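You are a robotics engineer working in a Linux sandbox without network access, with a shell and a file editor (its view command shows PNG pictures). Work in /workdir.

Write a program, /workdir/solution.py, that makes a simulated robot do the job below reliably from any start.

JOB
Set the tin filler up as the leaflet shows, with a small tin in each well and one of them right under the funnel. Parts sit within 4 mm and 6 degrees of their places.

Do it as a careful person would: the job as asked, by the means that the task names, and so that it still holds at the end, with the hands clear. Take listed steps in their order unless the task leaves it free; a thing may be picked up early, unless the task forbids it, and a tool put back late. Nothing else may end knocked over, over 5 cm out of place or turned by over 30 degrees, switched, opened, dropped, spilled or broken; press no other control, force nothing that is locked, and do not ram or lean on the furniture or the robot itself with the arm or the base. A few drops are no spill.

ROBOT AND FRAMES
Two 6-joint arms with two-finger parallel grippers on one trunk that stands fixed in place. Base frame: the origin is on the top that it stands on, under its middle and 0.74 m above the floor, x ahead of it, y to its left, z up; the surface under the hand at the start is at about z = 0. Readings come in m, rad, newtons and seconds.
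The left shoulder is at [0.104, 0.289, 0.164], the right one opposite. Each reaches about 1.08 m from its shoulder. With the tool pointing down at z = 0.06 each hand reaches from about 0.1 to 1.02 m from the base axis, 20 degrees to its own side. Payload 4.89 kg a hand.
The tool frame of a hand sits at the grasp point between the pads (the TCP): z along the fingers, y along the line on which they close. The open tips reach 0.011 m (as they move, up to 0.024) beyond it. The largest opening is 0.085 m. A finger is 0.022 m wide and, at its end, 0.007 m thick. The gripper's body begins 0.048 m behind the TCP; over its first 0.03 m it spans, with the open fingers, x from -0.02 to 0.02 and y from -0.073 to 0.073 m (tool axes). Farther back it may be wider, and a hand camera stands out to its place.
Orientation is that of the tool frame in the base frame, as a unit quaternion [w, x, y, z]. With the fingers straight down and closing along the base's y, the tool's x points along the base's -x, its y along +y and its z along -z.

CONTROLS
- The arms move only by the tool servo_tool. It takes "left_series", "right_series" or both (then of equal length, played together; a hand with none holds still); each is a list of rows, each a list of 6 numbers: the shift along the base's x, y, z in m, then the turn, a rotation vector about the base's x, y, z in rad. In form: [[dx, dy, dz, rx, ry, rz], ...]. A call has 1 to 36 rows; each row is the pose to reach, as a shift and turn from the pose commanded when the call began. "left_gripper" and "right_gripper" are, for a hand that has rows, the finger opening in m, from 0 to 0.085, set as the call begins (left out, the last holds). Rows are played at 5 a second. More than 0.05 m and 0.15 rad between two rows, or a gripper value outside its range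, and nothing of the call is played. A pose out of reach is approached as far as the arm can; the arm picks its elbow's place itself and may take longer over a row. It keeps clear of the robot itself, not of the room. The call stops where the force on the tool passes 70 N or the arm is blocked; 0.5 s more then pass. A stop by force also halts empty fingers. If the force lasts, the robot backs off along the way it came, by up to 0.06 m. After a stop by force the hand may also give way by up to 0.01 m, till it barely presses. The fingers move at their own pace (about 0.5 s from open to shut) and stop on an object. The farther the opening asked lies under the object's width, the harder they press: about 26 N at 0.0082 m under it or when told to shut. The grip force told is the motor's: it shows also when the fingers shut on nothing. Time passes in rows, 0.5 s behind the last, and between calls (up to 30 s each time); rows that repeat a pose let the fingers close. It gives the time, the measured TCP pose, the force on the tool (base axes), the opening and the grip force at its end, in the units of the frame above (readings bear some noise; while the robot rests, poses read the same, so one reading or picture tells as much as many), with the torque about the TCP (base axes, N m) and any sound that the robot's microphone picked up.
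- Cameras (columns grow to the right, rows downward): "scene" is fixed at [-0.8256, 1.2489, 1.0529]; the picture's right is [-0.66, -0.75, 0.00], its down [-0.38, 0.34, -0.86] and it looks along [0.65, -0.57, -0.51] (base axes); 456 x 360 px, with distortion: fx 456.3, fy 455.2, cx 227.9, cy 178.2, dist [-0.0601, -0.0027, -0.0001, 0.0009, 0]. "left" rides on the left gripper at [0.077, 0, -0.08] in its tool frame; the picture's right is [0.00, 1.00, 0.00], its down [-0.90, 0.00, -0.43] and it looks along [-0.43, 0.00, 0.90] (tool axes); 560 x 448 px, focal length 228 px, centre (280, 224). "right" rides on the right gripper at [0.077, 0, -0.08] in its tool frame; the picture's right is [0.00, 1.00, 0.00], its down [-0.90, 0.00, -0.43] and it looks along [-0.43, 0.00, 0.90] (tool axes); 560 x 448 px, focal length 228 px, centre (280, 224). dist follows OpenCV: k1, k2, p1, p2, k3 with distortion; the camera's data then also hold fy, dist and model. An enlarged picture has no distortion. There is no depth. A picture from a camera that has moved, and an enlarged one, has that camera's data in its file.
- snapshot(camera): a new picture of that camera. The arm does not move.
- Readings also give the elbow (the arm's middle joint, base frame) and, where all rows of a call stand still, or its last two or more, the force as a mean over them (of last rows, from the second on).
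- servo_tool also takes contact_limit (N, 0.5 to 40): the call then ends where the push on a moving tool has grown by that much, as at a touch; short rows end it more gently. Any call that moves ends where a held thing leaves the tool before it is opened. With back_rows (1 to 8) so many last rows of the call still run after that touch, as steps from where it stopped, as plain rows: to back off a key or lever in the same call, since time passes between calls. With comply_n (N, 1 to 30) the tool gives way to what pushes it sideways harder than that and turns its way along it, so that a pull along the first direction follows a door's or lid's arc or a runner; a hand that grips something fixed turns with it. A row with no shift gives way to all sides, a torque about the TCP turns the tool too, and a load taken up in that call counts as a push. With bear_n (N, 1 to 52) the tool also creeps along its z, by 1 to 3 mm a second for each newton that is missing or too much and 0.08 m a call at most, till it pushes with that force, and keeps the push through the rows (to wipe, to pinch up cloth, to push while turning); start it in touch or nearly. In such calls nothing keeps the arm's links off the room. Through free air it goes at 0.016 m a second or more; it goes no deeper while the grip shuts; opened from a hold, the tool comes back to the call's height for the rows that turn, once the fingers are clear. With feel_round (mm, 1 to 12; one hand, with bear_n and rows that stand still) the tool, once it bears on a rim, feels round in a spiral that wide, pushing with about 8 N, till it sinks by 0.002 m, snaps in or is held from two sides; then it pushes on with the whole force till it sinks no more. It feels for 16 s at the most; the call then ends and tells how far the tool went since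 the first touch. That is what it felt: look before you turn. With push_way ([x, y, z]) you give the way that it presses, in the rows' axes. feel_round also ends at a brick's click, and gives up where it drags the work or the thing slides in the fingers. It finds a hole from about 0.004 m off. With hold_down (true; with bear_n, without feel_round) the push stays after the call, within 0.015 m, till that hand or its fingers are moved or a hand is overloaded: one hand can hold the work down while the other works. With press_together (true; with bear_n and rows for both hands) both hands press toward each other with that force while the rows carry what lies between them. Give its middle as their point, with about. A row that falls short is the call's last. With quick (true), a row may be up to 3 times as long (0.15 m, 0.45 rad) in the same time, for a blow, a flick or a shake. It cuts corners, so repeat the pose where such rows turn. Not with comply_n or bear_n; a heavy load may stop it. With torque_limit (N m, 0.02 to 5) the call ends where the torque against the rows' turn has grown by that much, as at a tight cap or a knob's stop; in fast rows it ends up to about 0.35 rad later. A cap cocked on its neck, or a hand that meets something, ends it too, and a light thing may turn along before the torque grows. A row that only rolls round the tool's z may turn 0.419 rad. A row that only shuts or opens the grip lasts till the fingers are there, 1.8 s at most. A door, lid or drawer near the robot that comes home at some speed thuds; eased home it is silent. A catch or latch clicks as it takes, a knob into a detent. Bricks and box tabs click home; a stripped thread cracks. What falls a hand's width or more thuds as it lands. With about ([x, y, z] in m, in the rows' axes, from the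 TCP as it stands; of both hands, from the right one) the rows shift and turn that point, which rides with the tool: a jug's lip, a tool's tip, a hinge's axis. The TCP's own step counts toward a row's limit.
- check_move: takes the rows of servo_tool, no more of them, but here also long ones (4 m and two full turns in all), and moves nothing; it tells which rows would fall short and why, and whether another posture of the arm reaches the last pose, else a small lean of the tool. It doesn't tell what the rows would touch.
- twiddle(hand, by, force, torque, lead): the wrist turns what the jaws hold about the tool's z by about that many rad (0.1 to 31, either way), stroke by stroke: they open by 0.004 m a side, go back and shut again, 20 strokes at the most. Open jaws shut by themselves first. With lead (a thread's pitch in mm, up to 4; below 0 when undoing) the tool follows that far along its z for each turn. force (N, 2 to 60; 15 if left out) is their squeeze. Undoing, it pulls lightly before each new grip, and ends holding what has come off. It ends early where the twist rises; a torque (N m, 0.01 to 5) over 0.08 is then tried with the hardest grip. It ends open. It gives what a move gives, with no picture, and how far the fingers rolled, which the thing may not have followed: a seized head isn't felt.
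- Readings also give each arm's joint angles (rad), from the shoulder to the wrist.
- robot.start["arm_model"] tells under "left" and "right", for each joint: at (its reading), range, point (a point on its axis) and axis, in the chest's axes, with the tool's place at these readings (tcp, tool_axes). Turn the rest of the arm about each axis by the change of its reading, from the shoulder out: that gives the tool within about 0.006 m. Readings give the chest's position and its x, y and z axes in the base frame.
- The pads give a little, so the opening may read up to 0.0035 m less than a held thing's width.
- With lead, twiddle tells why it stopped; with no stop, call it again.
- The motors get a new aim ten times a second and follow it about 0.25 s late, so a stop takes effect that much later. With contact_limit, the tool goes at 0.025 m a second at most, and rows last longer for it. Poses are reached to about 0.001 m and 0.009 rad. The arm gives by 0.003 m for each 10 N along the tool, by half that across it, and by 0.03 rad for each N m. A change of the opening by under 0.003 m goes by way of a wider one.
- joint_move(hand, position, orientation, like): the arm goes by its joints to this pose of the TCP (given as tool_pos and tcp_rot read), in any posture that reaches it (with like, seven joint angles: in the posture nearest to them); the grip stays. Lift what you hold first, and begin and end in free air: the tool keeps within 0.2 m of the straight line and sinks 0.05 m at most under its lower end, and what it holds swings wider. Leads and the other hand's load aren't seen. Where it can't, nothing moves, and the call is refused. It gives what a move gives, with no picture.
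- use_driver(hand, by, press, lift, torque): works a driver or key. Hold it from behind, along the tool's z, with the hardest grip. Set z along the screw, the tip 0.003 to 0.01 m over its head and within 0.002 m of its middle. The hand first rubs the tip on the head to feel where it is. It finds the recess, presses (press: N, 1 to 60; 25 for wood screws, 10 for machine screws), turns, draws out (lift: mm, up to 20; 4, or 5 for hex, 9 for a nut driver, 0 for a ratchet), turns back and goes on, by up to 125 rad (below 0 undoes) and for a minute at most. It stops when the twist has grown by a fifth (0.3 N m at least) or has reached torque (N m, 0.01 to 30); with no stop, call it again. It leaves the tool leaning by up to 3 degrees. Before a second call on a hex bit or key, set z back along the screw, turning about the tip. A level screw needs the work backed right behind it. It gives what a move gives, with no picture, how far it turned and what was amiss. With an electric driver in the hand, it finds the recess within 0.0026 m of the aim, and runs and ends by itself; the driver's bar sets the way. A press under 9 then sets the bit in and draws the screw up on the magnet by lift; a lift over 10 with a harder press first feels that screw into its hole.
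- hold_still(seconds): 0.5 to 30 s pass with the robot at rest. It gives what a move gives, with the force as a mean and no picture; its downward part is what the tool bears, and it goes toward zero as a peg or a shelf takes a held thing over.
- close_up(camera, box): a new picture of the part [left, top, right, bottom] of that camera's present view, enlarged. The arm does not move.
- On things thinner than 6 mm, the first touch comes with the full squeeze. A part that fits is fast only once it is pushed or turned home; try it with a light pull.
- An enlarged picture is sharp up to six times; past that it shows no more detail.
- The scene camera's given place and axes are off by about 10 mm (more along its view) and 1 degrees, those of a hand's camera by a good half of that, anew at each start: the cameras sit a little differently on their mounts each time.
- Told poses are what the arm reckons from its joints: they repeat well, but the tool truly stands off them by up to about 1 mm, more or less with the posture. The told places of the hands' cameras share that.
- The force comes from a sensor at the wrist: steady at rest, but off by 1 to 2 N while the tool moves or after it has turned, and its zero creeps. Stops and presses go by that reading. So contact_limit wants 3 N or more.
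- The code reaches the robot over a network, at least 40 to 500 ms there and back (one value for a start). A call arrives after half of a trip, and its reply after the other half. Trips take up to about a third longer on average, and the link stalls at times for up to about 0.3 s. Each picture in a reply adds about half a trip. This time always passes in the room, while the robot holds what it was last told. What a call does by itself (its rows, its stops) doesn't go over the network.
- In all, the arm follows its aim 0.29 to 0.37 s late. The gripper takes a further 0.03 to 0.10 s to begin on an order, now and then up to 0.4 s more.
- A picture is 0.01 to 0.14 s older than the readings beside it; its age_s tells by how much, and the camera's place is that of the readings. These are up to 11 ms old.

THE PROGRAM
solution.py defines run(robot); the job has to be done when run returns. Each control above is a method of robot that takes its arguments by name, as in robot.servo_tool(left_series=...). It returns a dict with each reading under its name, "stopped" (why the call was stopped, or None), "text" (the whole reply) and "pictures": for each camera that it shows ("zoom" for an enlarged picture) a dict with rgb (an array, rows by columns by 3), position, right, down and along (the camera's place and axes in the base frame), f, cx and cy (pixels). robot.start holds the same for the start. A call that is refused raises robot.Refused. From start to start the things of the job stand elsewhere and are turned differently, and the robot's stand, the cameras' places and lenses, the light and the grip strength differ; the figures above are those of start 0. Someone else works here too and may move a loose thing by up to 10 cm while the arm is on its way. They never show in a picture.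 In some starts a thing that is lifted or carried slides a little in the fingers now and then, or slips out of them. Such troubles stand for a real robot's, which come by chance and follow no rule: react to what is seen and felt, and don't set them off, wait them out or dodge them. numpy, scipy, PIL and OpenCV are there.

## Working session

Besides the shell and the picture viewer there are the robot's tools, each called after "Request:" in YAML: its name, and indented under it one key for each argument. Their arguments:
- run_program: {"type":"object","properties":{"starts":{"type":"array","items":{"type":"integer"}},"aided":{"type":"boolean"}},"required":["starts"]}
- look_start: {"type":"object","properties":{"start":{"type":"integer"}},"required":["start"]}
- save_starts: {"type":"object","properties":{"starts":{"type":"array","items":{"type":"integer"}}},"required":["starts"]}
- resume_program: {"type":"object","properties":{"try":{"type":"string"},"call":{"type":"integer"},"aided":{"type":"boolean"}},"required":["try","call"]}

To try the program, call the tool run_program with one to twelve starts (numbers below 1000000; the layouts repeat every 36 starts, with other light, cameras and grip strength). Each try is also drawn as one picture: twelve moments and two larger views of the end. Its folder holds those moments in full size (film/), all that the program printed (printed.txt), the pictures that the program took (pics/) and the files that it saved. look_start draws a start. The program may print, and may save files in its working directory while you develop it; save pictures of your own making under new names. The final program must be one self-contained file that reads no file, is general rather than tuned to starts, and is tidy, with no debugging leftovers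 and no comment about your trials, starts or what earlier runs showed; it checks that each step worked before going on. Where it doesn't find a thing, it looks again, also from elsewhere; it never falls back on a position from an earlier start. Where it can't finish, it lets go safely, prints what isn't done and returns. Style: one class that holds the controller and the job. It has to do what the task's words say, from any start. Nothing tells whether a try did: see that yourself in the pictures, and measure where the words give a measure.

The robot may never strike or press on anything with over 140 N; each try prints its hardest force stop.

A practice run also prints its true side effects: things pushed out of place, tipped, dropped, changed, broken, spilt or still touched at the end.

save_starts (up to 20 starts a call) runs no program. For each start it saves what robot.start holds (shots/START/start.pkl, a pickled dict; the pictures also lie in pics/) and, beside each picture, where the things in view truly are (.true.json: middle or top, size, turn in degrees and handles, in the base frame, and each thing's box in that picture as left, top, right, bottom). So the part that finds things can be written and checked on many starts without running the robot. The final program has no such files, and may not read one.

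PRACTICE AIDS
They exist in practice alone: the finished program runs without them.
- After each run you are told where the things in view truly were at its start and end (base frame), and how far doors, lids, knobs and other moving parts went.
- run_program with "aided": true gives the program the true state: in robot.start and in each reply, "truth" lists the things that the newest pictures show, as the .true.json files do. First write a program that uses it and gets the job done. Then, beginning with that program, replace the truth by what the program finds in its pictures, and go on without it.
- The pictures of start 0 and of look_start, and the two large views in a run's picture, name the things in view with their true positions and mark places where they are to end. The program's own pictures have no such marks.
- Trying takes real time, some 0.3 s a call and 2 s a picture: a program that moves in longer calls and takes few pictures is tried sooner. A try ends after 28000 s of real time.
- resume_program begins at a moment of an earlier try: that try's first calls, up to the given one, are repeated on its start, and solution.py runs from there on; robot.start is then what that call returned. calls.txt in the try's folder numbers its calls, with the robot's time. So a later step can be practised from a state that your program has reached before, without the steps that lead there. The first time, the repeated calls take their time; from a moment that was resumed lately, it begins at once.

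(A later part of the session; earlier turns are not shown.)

```bash
cd /workdir && cat src/e_search.py src/f_control.py
```

```text
# ---------------------------------------------------------------- searching

BINS = 12
FIXED, FLAT, LOOSE = freedom(0, 0), freedom([0.01, 0.01, 0], [0, 0, 0.08]), freedom([0.008, 0.008, 0.004], 0.12)
TABLE = (np.array([-0.04, -0.52]), np.array([0.68, 0.62]))
# How each thing may rest: usual and rare tilts, step and period of its turn (degrees), step of its place (m).
RESTING = {
    "plate": ([0], [], 6, 180, 0.014), "base": ([0], [], 5, 360, 0.01), "leaflet": ([-62.5], [], 4, 40, 0.01),
    "grey tray": ([0], [], 5, 360, 0.01), "black tray": ([0], [], 5, 180, 0.01),
    "turntable": ([0], [], 10, 120, 0.007), "bridge": ([0, -8, 8], [-18, 18, -28, 28], 5, 180, 0.008),
    "tin": ([0], [20, 90, 160, 180], 15, 360, 0.004), "post": ([0], [75, 90, 105], 8, 360, 0.004),
    "funnel": ([0, 64, 76, 95], [25, 45, 115, 180], 15, 360, 0.007),
    "plunger": ([0, 73, 90, 123], [25, 50, 105, 150, 180], 12, 360, 0.006),
}


def sketches(form, count=64):
    """A few outline points and tangents: of a round shape from each angle to its axis, else from above."""
    if form.sketches is None:
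        form.sketches = []
        for angle in np.radians(np.arange(0, 181, 6)) if form.round else [0.02]:
            points, tangents = outline(form, form.middle + 0.45 * np.array([np.sin(angle), 0, np.cos(angle)]))
            form.sketches.append(np.c_[points, tangents][np.linspace(0, len(points) - 1, count).astype(int)])
        form.sketches = np.array(form.sketches, np.float32)
    return form.sketches


def ridges(view):
    """The crests of a view's edges: pixels, weights and direction bins."""
    if view.ridges is None:
        xx, xy, yy = cv2.split(view.tensor)
        strength = np.sqrt(xx + yy)
        rows, columns = np.nonzero((edge_weight(view, strength) > 0.25) & (view.sight > 1))
        angle = np.arctan2(2 * xy[rows, columns], (xx - yy)[rows, columns]) / 2
        pixels, across, crest = np.c_[columns, rows], np.c_[np.cos(angle), np.sin(angle)], strength[rows, columns]
        keep = (crest >= lookup(strength, pixels + across)) & (crest > lookup(strength, pixels - across))
        view.ridges = pixels[keep], edge_weight(view, crest[keep]), (angle[keep] / np.pi + 0.5) * BINS
    return view.ridges


def coloured(view, kind):
    """The pixels that may belong to this kind of thing, judged by their colour."""
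    redness, yellowness = view.tone[..., 1], view.tone[..., 2]
    if kind == "bridge":
        return redness > 0.55
    if kind == "turntable":
        return redness < -0.1
    return (np.abs(redness) < 0.4) & (yellowness < 0.8)


def explained(view, things):
    """The pixels on the outlines of things that are already known."""
    mask = np.zeros(view.sight.shape, np.uint8)
    for thing in things:
        if in_sight(view, skin_of(thing)[::7]).any():
            points, tangents = outline(thing.form, apply(inverse(thing.pose), view.camera[:3, 3]))
            keep = in_sight(view, apply(thing.pose, points))
            ends = [project(view, apply(thing.pose, (points + side * thing.form.spacing * tangents)[keep]))[0]
                    for side in (-0.5, 0.5)]
            strokes = np.stack(ends, 1).round().astype(np.int32)
            cv2.polylines(mask, strokes, False, 1, 3)
            if thing.kind == "leaflet":
                pixels, depth = project(view, apply(thing.pose, thing.form.points))
                cv2.fillConvexPoly(mask, cv2.convexHull(pixels[depth > 0.02].astype(np.int32)), 1)
    return mask > 0


def evidence_map(view, allowed, tolerance):
    """At half size and for each direction: how much the view speaks for an outline passing there."""
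    pixels, weights, directions = (part[lookup(allowed, ridges(view)[0])] for part in ridges(view))
    height, width = (np.array(view.sight.shape) + 1) // 2
    size = 2 * int(tolerance / 2 + 0.3) + 1
    layers = np.zeros((BINS, height, width), np.float32)
    for number, layer in enumerate(layers):
        off = np.abs((directions - number + BINS / 2) % BINS - BINS / 2)
        near = off < 1.6
        np.maximum.at(layer, (pixels[near, 1] // 2, pixels[near, 0] // 2), weights[near] * np.minimum(1.8 - off[near], 1))
        layer[:] = cv2.blur(cv2.dilate(layer, cv2.getStructuringElement(cv2.MORPH_ELLIPSE, (size, size))), (3, 3))
    layers -= 0.2 + 0.8 * cv2.blur(layers.mean(0), (9, 9))
    return (layers * 100 * (view.sight[::2, ::2] > 1)).astype(np.int8)


def resting_poses(kind, tilts, height):
    """Poses of a thing that rests with its middle above the origin."""
    form, (step, period) = FORMS[kind], RESTING[kind][2:4]
    poses = []
    for tilt in tilts:
        leaning = turn(EY * np.radians(tilt))
        lift = height - (form.skin @ leaning[2]).min()
        for yaw in [0] if form.round and tilt % 180 == 0 else np.arange(0, period, step) - period // 2:
            axes = turn(UP * np.radians(yaw)) @ leaning
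            poses.append(pose(np.r_[-(axes @ form.middle)[:2], lift], axes))
    return np.array(poses)


def rough_search(views, masks, kind, poses, region, count):
    """The most likely poses of a thing, from a grid of places and the given orientations."""
    form, step, pad = FORMS[kind], RESTING[kind][4], 100
    cells = np.array(list(itertools.product(*(np.arange(a + 3 * step, b + 3 * step, 6 * step) for a, b in zip(*region)), [0])))
    within = np.array(list(itertools.product(*[(np.arange(6) - 2.5) * step] * 2, [0])))
    middles = poses[:, :3, :3] @ form.middle + poses[:, :3, 3]
    votes = np.zeros((len(poses), len(cells), len(within)), np.int32)
    for view, mask in zip(views, masks):
        pixels, depth = project(view, cells + middles.mean(0))
        rim = 0.5 * form.radius / 0.4 * view.f
        seen = np.flatnonzero((np.abs(pixels - PICTURE / 2) < PICTURE / 2 + min(rim, pad)).all(1) & (depth > 0.1))
        if not len(seen):
            continue
        allowed = (cv2.dilate(coloured(view, kind).astype(np.uint8), np.ones((7, 7))) > 0) & ~mask
        layers = np.pad(evidence_map(view, allowed, 0.7 * step * view.f / np.median(depth[seen])), ((0,), (pad,), (pad,)))
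        strides = np.array([1, layers.shape[2]])
        for number, (frame, middle) in enumerate(zip(poses, middles)):
            axes, sketch = np.broadcast_to(frame[:3, :3], (len(seen), 3, 3)), sketches(form)
            if form.round:
                toward = unit(view.camera[:3, 3] - cells[seen] - middle)
                sideways = unit(np.cross(frame[:3, 2], toward))
                axes = np.stack([np.cross(sideways, frame[:3, 2]), sideways, axes[:, :, 2]], 2)
                sketch = sketch[np.round(np.degrees(np.arccos(toward @ frame[:3, 2])) / 6).astype(int)]
            centres = (cells[seen] + middle)[:, None]
            points = centres + (sketch[..., :3] - form.middle) @ axes.transpose(0, 2, 1)
            spots = project(view, points)[0]
            along = project(view, points + 0.001 * sketch[..., 3:] @ axes.transpose(0, 2, 1))[0] - spots
            bins = np.round(np.arctan2(along[..., 1], along[..., 0]) / np.pi * BINS).astype(int) % BINS
            offsets = np.round((spots - project(view, centres)[0]) / 2).astype(int) @ strides + bins * layers[0].size
            places = (np.round(project(view, centres + within)[0] / 2 - 0.25).astype(int) + pad) @ strides
            votes[number, seen] += layers.take(offsets[:, :, None] + places[:, None], mode="clip").sum(1, dtype=np.int16)
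    order = np.argsort(-votes.max(2), axis=None)[:60 * count]
    found = []
    for number, cell in zip(*np.unravel_index(order, votes.shape[:2])):
        frame = shifted(poses[number], cells[cell] + within[votes[number, cell].argmax()])
        axis = 2 if form.round else 0
        if all(np.linalg.norm(apply(frame, form.middle) - apply(other, form.middle)) > 0.02
               or frame[:3, axis] @ other[:3, axis] < 0.8 for other in found):
            found.append(frame)
        if len(found) == count:
            break
    return found


def support(views, masks, kind, result):
    """How clearly a fitted outline lies on edges of the right colour that nothing else explains."""
    gain, weight = 0.0, 0.0
    for view, mask, match in zip(views, masks, result.matches):
        if match:
            fitting = cv2.dilate(coloured(view, kind).astype(np.uint8), np.ones((7, 7)))
            counts = np.where(lookup(mask, match.pixels), 0.2, 1.0)
            chance = (agreement(match, -0.003) + agreement(match, 0.003)) / 2
            excess = (agreement(match) - 0.5 * chance) * lookup(fitting, match.pixels) * counts ** 2
            gain, weight = gain + excess.mean() * match.share, weight + counts.mean() * match.share
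    return gain / (weight + 0.4)


def upright_axes(frame):
    """The axes of a round thing, turned about its own axis so that y is level."""
    axis = frame[:3, 2]
    return turn(UP * np.arctan2(axis[1], axis[0])) @ turn(EY * tilt_of(frame))


def refit(views, kind, frame, known, reach=0.006, masks=None):
    """A thing fitted to the views from a guess, with its support and how much of it was in sight."""
    form = FORMS[kind]
    masks = masks or [explained(view, known) for view in views]
    result = fit(views, form, frame, FLAT if kind in FIXTURES else LOOSE, (reach, 0.003, 0.0015), known)
    best = support(views, masks, kind, result)
    place = result.pose[:3, 3]
    if kind in ("tin", "turntable") and tilt_of(result.pose) < 0.15:
        points = np.concatenate([[place * (1 - UP)], *map(skin_of, known)])
        below = points[(np.linalg.norm((points - place)[:, :2], axis=1) < 0.004) & (points[:, 2] < place[2] + 0.006)]
        level = pose([*place[:2], below[:, 2].max(initial=0)], turn(UP * yaw_of(result.pose)))
        level = fit(views, form, level, FLAT, (0.003, 0.0015), known)
        if support(views, masks, kind, level) > 0.85 * best:
            result = level
    frame = pose(result.pose[:3, 3], upright_axes(result.pose)) if form.round else result.pose
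    return Record(kind=kind, form=form, pose=frame, support=best, share=result.share)


def search(views, kind, known, region, guesses, thorough):
    """Fitted candidates for a kind of thing: from the guesses, which count a little more, and from a search."""
    masks = [explained(view, known) for view in views]
    usual, rare = RESTING[kind][:2]
    heights = [0] if kind in FIXTURES else [0.004, 0.016, 0.03] if thorough else [0.004]
    frames = [frame for height in heights for frame in
              rough_search(views, masks, kind, resting_poses(kind, usual + rare * thorough, height), region, 7)]
    found = [refit(views, kind, frame, known, 1.2 * RESTING[kind][4], masks) for frame in [*guesses, *frames]]
    for thing in found[:len(guesses)]:
        thing.support += 0.04
    return found


# ---------------------------------------------------------------- the controller and the job

ROOM_LOW, ROOM_HIGH = np.array([-0.48, -0.95]), np.array([0.7, 0.92])
PARKED = [np.array([pan, -0.55, 1.35, 0.8, np.pi / 2, 0.0]) for pan in (0.0, 0.5, -0.5, 1.0, -0.9, 1.5, -1.3, -1.65)]
PATCHES = [np.array([x, y, 0.02]) for x in (0.15, 0.42) for y in (-0.28, 0.04, 0.36)]
STATIONS = [(0.41, 0.36, 0.0), (0.4, 0.26, 2.6), (0.28, 0.04, 1.57), (0.26, -0.24, -1.3)]
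# Slopes (degrees) and distances from which a hand may look at something.
VIEW_RANGES = [(25, 0.26), (25, 0.36), (42, 0.24), (42, 0.34), (60, 0.23), (60, 0.36), (78, 0.4)]
LIKELY, SURE = 0.2, 0.22


class Setback(Exception):
    """A step did not work and may be tried again."""


class TinFiller:
    def __init__(self, robot):
        self.robot = robot
        self.now = robot.start
        self.fixes = {hand: np.eye(4) for hand in HANDS}
        self.held = {hand: None for hand in HANDS}
        self.aims = {hand: self.tool(hand) for hand in HANDS}
        self.things = []
        self.lost = []
        self.random = np.random.default_rng(1)

    # ------------------------------------------------------------ readings

    def tool(self, hand):
        axes = Rotation.from_quat(np.roll(self.now[hand + "_tcp_rot"], -1)).as_matrix()
        return pose(self.now[hand + "_tool_pos"], axes)

    def joints(self, hand):
        """Joint angles that match the told tool pose, or the told ones in a posture of another sort."""
        exact, told = arm_joints(hand, self.tool(hand))[0], np.delete(self.now[hand + "_joint angles"], 2)
        return exact if np.abs(exact - told).max() < 0.2 else told

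    def width(self, hand):
        return float(np.clip(self.now[hand + "_width"], 0, OPEN))

    def carried(self, hand):
        """Balls in the tool frame that cover the hand and what it holds."""
        hold = self.held[hand]
        return np.r_[hand_balls(hold.width), load_balls(hold.thing.form, hold.grip)] if hold else hand_balls(OPEN)

    def robot_balls(self, hand):
        centres, radii, _ = arm_balls(hand, self.joints(hand), hand_balls(self.width(hand)))
        return np.c_[centres[0], radii]

    # ------------------------------------------------------------ what is known of the kit

    def kit(self, kind):
        return [thing for thing in self.things if thing.kind == kind]

    def missing(self, kind):
        return len(SEATS.get(kind, [None])) - len(self.kit(kind))

    def seats(self, kind):
        bearers = self.kit("turntable" if kind == "tin" else "base")
        return [bearer.pose @ pose(np.divide(place, 1000)) for bearer in bearers for place in SEATS.get(kind, [])]

    def holders(self, kind):
        return [tray.pose @ pose(np.divide(place, 1000)) for tray in self.kit("grey tray") for place in HOLDERS.get(kind, [])]

    def seated(self, thing):
        return any(sits_in(thing, seat) for seat in self.seats(thing.kind))

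    def standing(self):
        """The things that are not in a hand."""
        return without(self.things, *(hold.thing for hold in self.held.values() if hold))

    def steps_left(self):
        return [kind for kind in SEATS if sum(map(self.seated, self.kit(kind))) < len(SEATS[kind])]

    # ------------------------------------------------------------ keeping clear

    def surroundings(self, hand, leave_out=(), other_arm=True):
        """What an arm has to keep clear of: points on the things, links of the robot and a least height."""
        points = [[-UP], *map(skin_of, without(self.standing(), *leave_out))]
        if self.missing("leaflet"):
            points += [apply(pose([0.485, y, 0], LEAFLET_SLOPE), FORMS["leaflet"].skin[::5]) for y in (-0.33, 0)]
        other = OTHER[hand]
        links = arm_chain(other, self.joints(other))[1]
        wrist = apply(self.tool(other), [[0, 0.04, -0.06], [0, -0.04, -0.06], [0.08, 0, -0.1], [-0.03, 0, -0.1],
                                         [0, 0.04, -0.005], [0, -0.04, -0.005]])
        links = links + [(a, b, 0.04) for a, b in wrist.reshape(3, 2, 3)] if other_arm else links[:2]
        if self.held[other]:
            points.append(skin_of(self.held[other].thing))
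        return Record(tree=cKDTree(np.concatenate(points), balanced_tree=False), links=links + MAST,
                      floor=0.07 if self.held[hand] and not any(map(self.missing, SEATS)) else 0.125)

    def slack(self, hand, joints, carried, around, close=False):
        """For each row of joint angles, the least room beyond the safety margins (below 0: too near)."""
        centres, radii, owners = arm_balls(hand, joints, carried)
        margins = np.where(owners <= 3, 0.003, 0.012)
        if close:
            margins = np.where(owners < 9, margins, np.where(radii < 0.0055, 0.0, np.where(radii < 0.01, 0.002, 0.005)))
        gaps = np.full(centres.shape[:2], 0.05)
        for group in (radii < 0.02, (radii >= 0.02) & (owners >= 2)):
            low = group & (centres[..., 2] - radii < 0.3)
            gaps[low] = (around.tree.query(centres[low], distance_upper_bound=radii[group].max() + 0.02)[0]
                         - np.broadcast_to(radii + margins, low.shape)[low])
        floor = np.where(owners <= 3, -1, margins + 0.001 if close else around.floor)
        gaps = np.minimum(gaps, centres[..., 2] - radii - floor)
        gaps = np.minimum(gaps, np.minimum(centres[..., :2] - ROOM_LOW, ROOM_HIGH - centres[..., :2]).min(2) - radii)
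        least = np.minimum(gaps.min(1), np.minimum(wrist_lead(joints) - 0.13, 0.05))
        coarse = (owners >= 2) & ((radii > 0.0085) | (np.arange(len(radii)) % 3 == 0))
        own_links = arm_chain(hand, joints)[1][:6]
        for links, movers in ((around.links, coarse), (own_links, coarse & (owners >= 8))):
            for link in links:
                least = np.minimum(least, link_gap(centres[:, movers], radii[movers], link) - (0.01 if close else 0.02))
        return least

    def slack_at(self, hand, tools, carried, around, close=False):
        """The slack at each tool pose; -1 where it is out of reach."""
        joints = arm_joints(hand, tools)
        reached, least = ~np.isnan(joints).any(1), np.full(len(joints), -1.0)
        if reached.any():
            least[reached] = self.slack(hand, joints[reached], carried, around, close)
        return least

    def route(self, hand, goal):
        """Joint angles along a clear way to the goal, or None."""
        start, carried, around = self.joints(hand), self.carried(hand), self.surroundings(hand)
        ends = self.slack(hand, [start, goal], carried, around)

        def leg(a, b):
            return np.linspace(a, b, int(np.abs((b - a) * [1, 1, 0.8, 0.5, 0.5, 0.25]).sum() / 0.03) + 2)

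        def clear(a, b):
            rows = leg(a, b)
            near_end = [np.minimum(0, least - 0.002 + 0.02 * np.abs(rows - end).sum(1))
                        for end, least in zip((start, goal), ends)]
            wanted = np.minimum(*near_end)
            return all((self.slack(hand, rows[pick], carried, around) >= wanted[pick]).all()
                       for pick in (slice(None, None, 6), slice(None)))

        def raised(joints, height):
            tool = arm_chain(hand, joints)[0][0]
            return arm_joints(hand, shifted(tool, UP * max(height - tool[2, 3], 0)))[0]

        def detours():
            yield []
            for height in (0.14, 0.18, 0.23, 0.3, 0.38, 0.46):
                yield [raised(start, height), raised(goal, height)]
            for attempt in range(100):
                middle = start + (goal - start) * self.random.random(6)
                middle = np.clip(middle + self.random.normal(size=6) * (0.1 + attempt / 200), JOINT_LOW, JOINT_HIGH)
                height = self.random.uniform(0.1, 0.45)
                yield [raised(start, height), middle, raised(goal, height)]

        for stops in detours():
            stops = [start, *(stop for stop in stops if not np.isnan(stop).any()), goal]
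            if all(clear(a, b) for a, b in zip(stops, stops[1:])):
                return np.concatenate([leg(a, b) for a, b in zip(stops, stops[1:])])
        return None

    def arm_gaps(self, hand, joints, carried, other_joints):
        """For each posture of the other arm, its least distance from this arm in any of these postures."""
        centres, radii, owners = arm_balls(hand, joints, carried)
        others, other_radii, _ = arm_balls(OTHER[hand], other_joints, self.carried(OTHER[hand]))
        centres, radii = centres[:, owners >= 2].reshape(-1, 3), np.tile(radii[owners >= 2], len(centres))
        return np.array([(cdist(other, centres) - radii - other_radii[:, None]).min() for other in others])

    def parkings(self, hand, joints, carried):
        """Folded postures of the other arm that leave room for these postures, the best first."""
        other = OTHER[hand]
        around, bare, now = self.surroundings(other, other_arm=False), self.carried(other), self.joints(other)
        found = []
        for parked, gap in zip(PARKED, self.arm_gaps(hand, joints, carried, PARKED)):
            sweep = np.linspace(np.r_[now[0], parked[1:]], parked, 24)[1:]
            if gap > 0.02 and self.slack(other, sweep, bare, around).min() >= 0:
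                found.append((0.01 * abs(parked[0] - now[0]) - min(gap, 0.08), parked))
        return [parked for _, parked in sorted(found, key=lambda entry: entry[0])]

    def make_way(self, hand, joints, carried, always=False):
        """Folds the other arm away if it is near these postures."""
        other = OTHER[hand]
        gap = self.arm_gaps(hand, joints, carried, self.joints(other))[0]
        if (always or gap < 0.04) and not self.held[other]:
            for parked in self.parkings(hand, joints, carried):
                way = self.route(other, parked)
                if way is not None:
                    return self.follow(other, way)
        if gap < 0.02:
            raise Setback(f"the {other} arm cannot make way")

    def above(self, hand, tool):
        """The lowest pose straight above this one from which the hand can travel."""
        tools = [shifted(tool, UP * rise) for rise in np.arange(0.03, 0.2, 0.01)]
        room = self.slack_at(hand, tools, self.carried(hand), self.surroundings(hand, other_arm=False))
        return tools[np.argmax(room >= min(room.max() - 0.001, 0.002))]

    # ------------------------------------------------------------ moving

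    def servo(self, hand, rows, opening=None, **options):
        """Plays rows of shifts and turns; notices if a held thing is gone. Tells why it stopped early."""
        if opening is not None:
            options[hand + "_gripper"] = float(np.clip(opening, 0, OPEN))
        try:
            self.now = self.robot.servo_tool(**{hand + "_series": np.asarray(rows).tolist()}, **options)
        except self.robot.Refused as refusal:
            raise Setback(f"a move was refused: {refusal}") from None
        aim, tool = stepped(self.aims[hand], rows[-1]), self.tool(hand)
        kept = not self.now["stopped"] and apart(aim, tool, 0.002, 0.02) < 1
        self.aims[hand] = stepped(aim, 0.25 * difference(aim, tool)) if kept else tool
        for holder, hold in self.held.items():
            if hold:
                hold.thing.pose = self.tool(holder) @ hold.grip
                if self.width(holder) < max(hold.width - 0.007, 0.0015):
                    self.held[holder] = None
                    self.lose(hold.thing)
                    raise Setback(f"the {hold.thing.kind} slipped out of the fingers")
        return self.now["stopped"]

    def follow(self, hand, way):
        """Takes the arm along closely spaced joint angles, starting and ending softly."""
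        tools, pace = list(arm_chain(hand, way)[0]), 0.7 if self.held[hand] else 1.0
        while tools:
            start, rows, lengths = self.aims[hand], [np.zeros(6)], [0.0]
            while tools and lengths[-1] < 28 and np.linalg.norm(rows[-1][3:]) < 2.7:
                rows.append(difference(start, tools.pop(0)))
                move = rows[-1] - rows[-2]
                lengths.append(lengths[-1] + max(np.linalg.norm(move[:3]) / 0.045, np.linalg.norm(move[3:]) / 0.14) / pace)
            count = int(lengths[-1]) + 3
            speeds = np.minimum(np.minimum(np.arange(count) + 1, count - np.arange(count)), 3)
            marks = np.cumsum(speeds) / speeds.sum() * lengths[-1]
            eased = np.transpose([np.interp(marks, lengths, column) for column in np.transpose(rows)])
            stopped = self.servo(hand, eased, None if self.held[hand] else OPEN)
            if stopped or apart(self.tool(hand), stepped(start, rows[-1]), 0.015, 0.08) > 1:
                raise Setback(f"the {hand} arm fell short: {stopped}")

    def travel(self, hand, tool):
        """Takes the tool to a pose through free air."""
        goal = arm_joints(hand, tool)[0]
        if np.isnan(goal).any():
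            raise Setback(f"a pose is out of the {hand} arm's reach")
        for insist in (False, True):
            self.make_way(hand, [goal], self.carried(hand), insist)
            way = self.route(hand, goal)
            if way is not None:
                return self.follow(hand, way)
        raise Setback(f"the {hand} arm finds no clear way")

    def glide(self, hand, goal, limit=10, **options):
        """Moves the tool slowly and straight to a pose, stopping at a touch. Tells whether nothing stopped it."""
        count = min(int(apart(self.aims[hand], goal, 0.005, 0.05)) + 1, 36)
        rows = np.linspace(0, difference(self.aims[hand], goal), count + 1)[1:]
        return not self.servo(hand, rows, contact_limit=limit, **options)

    def set_fingers(self, hand, opening):
        self.servo(hand, np.zeros((3, 6)), opening)
```

```bash
cd /workdir && cat src/g_look.py src/h_job.py
```

```text
    # ------------------------------------------------------------ looking

    def look(self, hand, point=None, radius=None):
        """A view from a hand's camera: the whole picture, or one enlarged around a point."""
        if point is None:
            picture = self.robot.snapshot(camera=hand)["pictures"][hand]
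        else:
            local = apply(inverse(self.tool(hand) @ CAMERA_MOUNT @ self.fixes[hand]), point)
            half = PICTURE / 2 * np.clip(radius / max(local[2], 0.01) * FOCAL / 224, 1 / 6, 1)
            middle = np.clip(local[:2] / max(local[2], 0.01) * FOCAL + PICTURE / 2, half, PICTURE - half)
            box = np.r_[middle - half, middle + half].round().astype(int).tolist()
            picture = self.robot.close_up(camera=hand, box=box)["pictures"]["zoom"]
        return make_view(hand, picture, self.fixes[hand], np.concatenate([*map(self.robot_balls, HANDS), MAST_BALLS]))

    def viewpoints(self, hand, thing, eyes, busy):
        """Rated tool poses from which a hand sees a thing, best from another side than the given eyes."""
        other, middle = OTHER[hand], middle_of(thing)
        points = skin_of(thing)[::len(thing.form.skin) // 40]
        tools = []
        for yaw, (slope, away) in itertools.product(np.radians(np.arange(0, 360, 30)), VIEW_RANGES):
            axes = tool_down(yaw, np.radians(65 - slope))
            tools.append(pose(middle - axes @ (CAMERA_MOUNT[:3, 3] + away * CAMERA_MOUNT[:3, 2]), axes))
        bare = hand_balls(OPEN)
        tools = np.array(tools)[self.slack_at(hand, tools, bare, self.surroundings(hand, other_arm=False)) > 0.002]
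        if unit(apply(inverse(self.tool(hand) @ CAMERA_MOUNT), middle))[2] > 0.96 and self.width(hand) > 0.08:
            tools = np.r_[tools, [self.tool(hand)]]
        if not len(tools):
            return
        joints = arm_joints(hand, tools)
        gaps = self.arm_gaps(other, [self.joints(other), *busy], self.carried(other), joints)
        centres, radii, _ = arm_balls(hand, joints, bare[::3])
        fixed_balls = np.r_[self.robot_balls(other), MAST_BALLS]
        others = [each for each in self.standing() if np.linalg.norm(middle_of(each) - middle) > 0.002]
        for tool, posture, gap, own in zip(tools, joints, gaps, centres):
            if gap > 0.05 or not len(busy):
                eye, balls = apply(tool, CAMERA_MOUNT[:3, 3]), np.r_[fixed_balls, np.c_[own, radii]]
                seen = (link_gap(balls[None, :, :3], balls[:, 3], (eye, points, 0)) > 0) & ~hidden(others, points, eye)
                alike = sum((unit((eye - middle)[:2]) @ unit((earlier - middle)[:2]) + 0.2) ** 2 for earlier in eyes)
                effort = np.abs((posture - self.joints(hand)) * [1, 1, 1, 0.5, 0.5, 0.3]).sum() + 4 * (gap < 0.05)
                yield (seen.mean() - np.linalg.norm(eye - middle) - 0.3 * alike - 0.025 * effort
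                       - 0.5 * abs(unit(eye - middle)[2] - 0.6)), hand, tool

    def go_and_see(self, hands, thing, eyes=(), busy=()):
        """Takes one of the hands to where it sees a thing well. Tells which, or None."""
        rated = [entry for hand in hands for entry in self.viewpoints(hand, thing, eyes, busy)]
        for _, hand, tool in sorted(rated, key=lambda entry: -entry[0])[:6]:
            if apart(self.tool(hand), tool, 0.002, 0.02) < 1 or self.try_travel(hand, tool):
                return hand
        return None

    def try_travel(self, hand, tool):
        """Travels if there is a way; only the loss of a held thing counts as a setback."""
        count = len(self.things)
        try:
            self.travel(hand, tool)
        except Setback:
            if len(self.things) < count:
                raise
            return False
        return True

    def look_around(self, thing, radius, count):
        """Yields a growing list of views of a thing, each from a new side."""
        views = []
        for _ in range(count):
            hand = self.go_and_see(HANDS, thing, [view.camera[:3, 3] for view in views])
            if hand:
                views.append(self.look(hand, middle_of(thing), radius))
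                yield views

    def survey(self, scatter):
        """Wide and enlarged views of the whole table from several places, with both hands."""
        wide, close = [], []
        for hand, side in zip(HANDS, (1, -1)):
            other = OTHER[hand]
            self.try_travel(other, arm_chain(other, PARKED[4 if other == "right" else 5])[0][0])
            for x, y, yaw in STATIONS + scatter * self.random.uniform(-1, 1, (len(STATIONS), 3)) * [0.06, 0.1, 0.6]:
                axes = tool_down(-side * yaw)
                eye = np.array([x, side * y, 0.41])
                if self.try_travel(hand, pose(eye - axes @ CAMERA_MOUNT[:3, 3], axes)):
                    wide.append(self.look(hand))
                    close += [self.look(hand, patch, 0.19) for patch in PATCHES
                              if unit(eye - patch)[2] > 0.72 and 50 < project(wide[-1], patch)[0][1] < 300]
        return wide, close

    # ------------------------------------------------------------ finding things

    def lose(self, thing):
        self.things = without(self.things, thing)
        self.lost.append(thing)

    def calibrate(self, views, things, reaches):
        """Finds how the cameras sit on the hands, from views of things that lie flat."""
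        fixes = fit_cameras(views, things, freedom([0.004, 0.004, 0.01], 0.008), FLAT, reaches)
        self.fixes = {hand: self.fixes[hand] @ fixes[hand] for hand in HANDS}
        for view in views:
            mask_robot(view)

    def identify(self, kind, views, region=TABLE, thorough=False):
        """Adds the missing things of a kind that the views show."""
        if not self.missing(kind):
            return
        earlier = [thing for thing in self.lost if thing.kind == kind]
        found = search(views, kind, self.things, region, self.holders(kind) + self.seats(kind) * bool(earlier), thorough)
        for thing in found:
            thing.support -= 0.03 * sum(apart(thing.pose, other.pose, 0.008, 4) < 1 for other in earlier)
        for thing in sorted(found, key=lambda thing: -thing.support):
            fresh = all(np.median(cKDTree(skin_of(other)).query(skin_of(thing)[::5])[0]) > 0.008 for other in self.kit(kind))
            if self.missing(kind) and fresh and thing.support > (0.16 if kind in FIXTURES else LIKELY):
                self.things.append(thing)

    def take_stock(self, scatter):
        """Surveys the table, calibrates the cameras on the base and finds the whole kit anew."""
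        self.fixes = {hand: np.eye(4) for hand in HANDS}
        wide, close = self.survey(scatter)
        masks = [explained(view, []) for view in wide]
        plate = make_thing("plate", rough_search(wide, masks, "plate", resting_poses("plate", [0], 0), TABLE, 1)[0])
        self.calibrate(wide + close, [plate], (0.02, 0.012, 0.006, 0.003, 0.0015))
        ways = [plate.pose @ pose(axes=turn(UP * yaw)) @ pose(-FORMS["base"].middle * EY) for yaw in (0, np.pi)]
        base = max((refit(close, "base", frame, [], 0.002) for frame in ways), key=lambda thing: thing.support)
        if base.support < SURE:
            raise Setback("the base was not found")
        self.things = [base]
        for kind in ("leaflet", "grey tray", "black tray", "turntable"):
            self.identify(kind, wide)
        self.calibrate(close, [base, *self.kit("grey tray"), *self.kit("turntable")], (0.003, 0.002, 0.0015))
        self.identify("bridge", wide)
        for kind in ("tin", "funnel", "plunger", "post"):
            self.identify(kind, close)

    def find(self, kind):
        """Looks for a missing part: first round the place where it was last, then all over the table."""
        last = [thing for thing in self.lost if thing.kind == kind]
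        if last:
            place = middle_of(last[-1])[:2]
            views = [*self.look_around(make_thing("turntable", pose([*place, 0.015])), 0.17, 4)]
            if views:
                self.identify(kind, views[-1], (place - 0.19, place + 0.19), True)
        if self.missing(kind):
            wide, close = self.survey(1)
            for thorough in (False, True):
                self.identify(kind, close + wide, TABLE, thorough)
        if self.missing(kind):
            raise Setback(f"a {kind} was not found")

    def inspect(self, thing):
        """Measures a thing's pose from nearby, from two or three sides."""
        for views in self.look_around(thing, thing.form.radius + 0.02, 3):
            if len(views) > 1:
                found = refit(views, thing.kind, thing.pose, without(self.things, thing))
                if found.support > SURE:
                    thing.pose = found.pose
                    return
        self.lose(thing)
        raise Setback(f"a {thing.kind} is not where it was")

    def register(self, views, things):
        """Takes the arms' small pose errors out of the views, going by things whose poses are known."""
        fit_cameras(views, things, freedom(0.0008, 0.001), FIXED, (0.004, 0.002, 0.0012), without(self.things, *things))

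    # ------------------------------------------------------------ planning

    def column_room(self, hand, tools, width, around):
        """The slack of a hand that grips at each of these poses, and comes and goes from straight above."""
        room = self.slack_at(hand, tools, hand_balls(width), around, True)
        beside = np.full(len(tools), 0.05)
        for rise in (0, 0.008, 0.02, 0.04, 0.07, 0.11, 0.15):
            fine = np.flatnonzero(room >= 0)
            raised = [shifted(tool, UP * rise) for tool in tools[fine]]
            here = self.slack_at(hand, raised, hand_balls(min(width + 0.012, OPEN)), around, True)
            room[fine] = np.minimum(room[fine], here)
            beside[fine] = np.minimum(beside[fine], here if rise else 0.05)
        return np.where(room >= 0, beside, -1)

    def plan(self, thing, goals, leave_out=()):
        """The hand, the grip and the tool poses that best take a thing to one of the goals, or None."""
        step = 180 if thing.kind == "bridge" else 15
        angles = np.arange(0, 360, step)
        spins = np.array([pose(axes=turn(UP * np.radians(angle))) for angle in angles])
        allowed = np.tile((angles[:, None] - angles) % SYMMETRY.get(thing.kind, step) == 0, len(goals))
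        around = {hand: self.surroundings(hand, [thing, *leave_out], other_arm=False) for hand in HANDS}
        best = None
        for (rank, (grip, width)), hand in itertools.product(enumerate(grips_of(thing.kind)), HANDS):
            takes = thing.pose @ spins @ grip
            puts = (np.array(goals)[:, None] @ spins @ grip).reshape(-1, 4, 4)
            costs = []
            for tools in (takes, puts):
                room = np.full(len(tools), -1.0)
                usable = (tools[:, 2, 2] < 0.05) & (np.abs(tools[:, 2, 1]) < 0.55)
                if usable.any() and all(np.isfinite(cost).any() for cost in costs):
                    room[usable] = self.column_room(hand, tools[usable], width, around[hand])
                joints = np.nan_to_num(arm_joints(hand, tools))
                strain = np.maximum(0.35 - np.minimum(joints - JOINT_LOW, JOINT_HIGH - joints), 0).sum(1)
                costs.append(np.where(room < 0, np.inf, 500 * np.maximum(0.006 - room, 0) + 4 * strain
                                      + 3 * np.abs(tools[:, 2, 1]) + np.maximum(2 - joints[:, 2], 0)))
            effort = cdist(*(np.nan_to_num(arm_joints(hand, tools)) for tools in (takes, puts)), "cityblock")
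            total = np.where(allowed, 0.3 * rank + costs[0][:, None] + costs[1] + 0.2 * effort, np.inf)
            total += self.random.random(total.shape) * 0.01 + self.random.random() * self.setbacks[thing.kind]
            loaded = np.r_[hand_balls(OPEN), load_balls(thing.form, inverse(grip))]
            for take in np.argsort(total.min(1))[:6]:
                put = total[take].argmin()
                if total[take, put] >= (best.cost if best else np.inf):
                    break
                if all(self.parkings(hand, self.column(hand, tool), loaded) for tool in (takes[take], puts[put])):
                    best = Record(cost=total[take, put], hand=hand, thing=thing, width=width, take=takes[take],
                                  put=puts[put], goal=goals[put // len(spins)], loaded=loaded)
        return best

    def column(self, hand, tool):
        """The arm's postures at a pose and above it."""
        joints = arm_joints(hand, [shifted(tool, UP * rise) for rise in (0, 0.05, 0.1, 0.15)])
        return joints[~np.isnan(joints).any(1)]

    def blockers(self, thing, goal):
        """The loose parts that lie where a thing has to come down to a goal."""
        swept = np.concatenate([apply(goal, thing.form.skin) + UP * rise for rise in np.arange(0, 0.1, 0.005)])
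        tree = cKDTree(swept, balanced_tree=False)
        return [other for other in without(self.things, thing) if other.kind in SEATS and not self.seated(other)
                and tree.query(skin_of(other), distance_upper_bound=0.004)[0].min() < 0.003]

    # ------------------------------------------------------------ picking and placing

    def pick(self, plan):
        hand, thing = plan.hand, plan.thing
        opening, others = min(plan.width + 0.012, OPEN), without(self.things, thing)
        self.make_way(hand, self.column(hand, plan.take), plan.loaded)
        start = self.above(hand, plan.take)
        self.travel(hand, start)
        try:
            for final in (False, True):
                view = self.look(hand, middle_of(thing), thing.form.radius + 0.015)
                across = freedom([0.004, 0.004, 0], 0)
                result = fit([view], thing.form, thing.pose, across, (0.005, 0.002, 0.0012), others)
                backing = support([view], [explained(view, others)], thing.kind, result)
                if result.share > 0.25 and backing < 0.12:
                    self.lose(thing)
                    raise Setback(f"the {thing.kind} has been moved")
                if backing > 0.15:
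                    plan.take, thing.pose = result.pose @ inverse(thing.pose) @ plan.take, result.pose
                if not self.glide(hand, plan.take, limit=7, opening=opening):
                    raise Setback(f"the fingers met something beside the {thing.kind}")
            self.set_fingers(hand, plan.width - 0.009)
            if not -0.005 < self.width(hand) - plan.width < 0.003:
                self.set_fingers(hand, opening)
                raise Setback(f"the fingers did not close on the {thing.kind}")
        except Setback:
            self.glide(hand, start, 20)
            raise
        self.held[hand] = Record(thing=thing, width=plan.width, grip=inverse(self.tool(hand)) @ thing.pose)
        if not self.glide(hand, self.above(hand, plan.take), 15):
            raise Setback(f"the {thing.kind} is caught on something")

    def watch(self, hand, helper, goal):
        """Views of the held thing and of its goal, by its hand and the helping one, tied to what stands there."""
        thing = self.held[hand].thing
        ends = middle_of(thing), apply(goal, thing.form.middle)
        radius = thing.form.radius + np.linalg.norm(ends[0] - ends[1]) / 2 + 0.025
        views = [self.look(each, np.mean(ends, 0), radius) for each in (hand, helper) if each]
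        self.register(views, [each for each in self.standing() if each.kind in ("base", "grey tray") or self.seated(each)])
        return views

    def measure_grip(self, hand, views):
        """Measures how the thing lies in the fingers."""
        hold, tool = self.held[hand], self.tool(hand)
        free = freedom([0.003, 0.001, 0.003], [0.0, 0.08, 0.04 * (not hold.thing.form.round)], tool[:3, :3])
        result = fit(views, hold.thing.form, hold.thing.pose, free, (0.008, 0.003, 0.0012), self.standing(), apply(tool, 0.015 * UP))
        hold.thing.pose, hold.grip = result.pose, inverse(tool) @ result.pose
        return result

    def place(self, plan):
        hand, thing, hold = plan.hand, plan.thing, self.held[plan.hand]

        def tool_at(rise):
            return shifted(seated_pose(thing, plan.goal), UP * rise) @ inverse(hold.grip)

        self.make_way(hand, self.column(hand, plan.put), self.carried(hand))
        self.travel(hand, self.above(hand, plan.put))
        hover = ENTRY[thing.kind] / 1000 + 0.006
        helper = self.go_and_see([OTHER[hand]], make_thing(thing.kind, shifted(plan.goal, UP * hover)),
                                 [apply(plan.put, CAMERA_MOUNT[:3, 3])], self.column(hand, plan.put))
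        self.measure_grip(hand, self.watch(hand, helper, plan.goal))
        for attempt in range(4):
            for _ in range(3):
                self.glide(hand, tool_at(hover))
                self.measure_grip(hand, self.watch(hand, helper, plan.goal))
                if apart(self.tool(hand), tool_at(hover), 0.002, 0.03) < 1:
                    break
            self.glide(hand, tool_at(hover - 0.003))
            bottom = tool_at(0)
            for limit in (5, 14):
                self.glide(hand, shifted(bottom, -0.0015 * UP), limit)
                short = self.tool(hand)[2, 3] - bottom[2, 3]
                if short < 0.0015:
                    return self.release(hand, helper, plan.goal)
            self.glide(hand, shifted(self.tool(hand), UP * (hover - short)), 25)
        raise Setback(f"the {thing.kind} does not go into its place")

    def let_go(self, hand):
        hold, self.held[hand] = self.held[hand], None
        self.set_fingers(hand, hold.width + 0.01)
        self.glide(hand, self.above(hand, self.tool(hand)), 15)

    def release(self, hand, helper, goal):
        """Lets go, draws back and checks where the thing has come to rest."""
        thing = self.held[hand].thing
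        self.let_go(hand)
        views = [self.look(each, middle_of(thing), thing.form.radius + 0.035) for each in (hand, helper) if each]
        others = without(self.things, thing)
        self.register(views, [each for each in others if each.kind in ("base", "grey tray") or self.seated(each)])
        found = refit(views, thing.kind, seated_pose(thing, goal), others)
        thing.pose = found.pose
        if found.support < SURE or not sits_in(thing, goal):
            self.inspect(thing)

    def set_down(self, hand):
        """Lowers a held thing till it rests on something, and lets go."""
        self.glide(hand, shifted(self.tool(hand), -UP * (skin_of(self.held[hand].thing)[:, 2].min() + 0.002)), 4)
        self.let_go(hand)

    # ------------------------------------------------------------ the job

    def do_step(self, kind):
        """Brings one more part of this kind into its place."""
        if not [thing for thing in self.kit(kind) if not self.seated(thing)]:
            return self.find(kind)
        thing = [thing for thing in self.kit(kind) if not self.seated(thing)][0]
        self.inspect(thing)
        if self.seated(thing):
            return
        goals = [seat for seat in self.seats(kind) if not any(sits_in(other, seat) for other in self.kit(kind))]
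        plan = self.plan(thing, goals)
        if not plan:
            raise Setback(f"no grip takes the {kind} to its place")
        self.pick(plan)
        self.place(plan)

    def work(self):
        self.setbacks = {kind: 0 for kind in SEATS}
        self.take_stock(0)
        for _ in range(14):
            if not self.steps_left():
                break
            kind = self.steps_left()[0]
            try:
                self.do_step(kind)
            except Setback as setback:
                print("Setback:", setback)
                self.setbacks[kind] += 1
                for hand in HANDS:
                    if self.held[hand]:
                        self.set_down(hand)
                if self.setbacks[kind] > 2:
                    break
        print("Not done:", self.steps_left())


def run(robot):
    TinFiller(robot).work()
```

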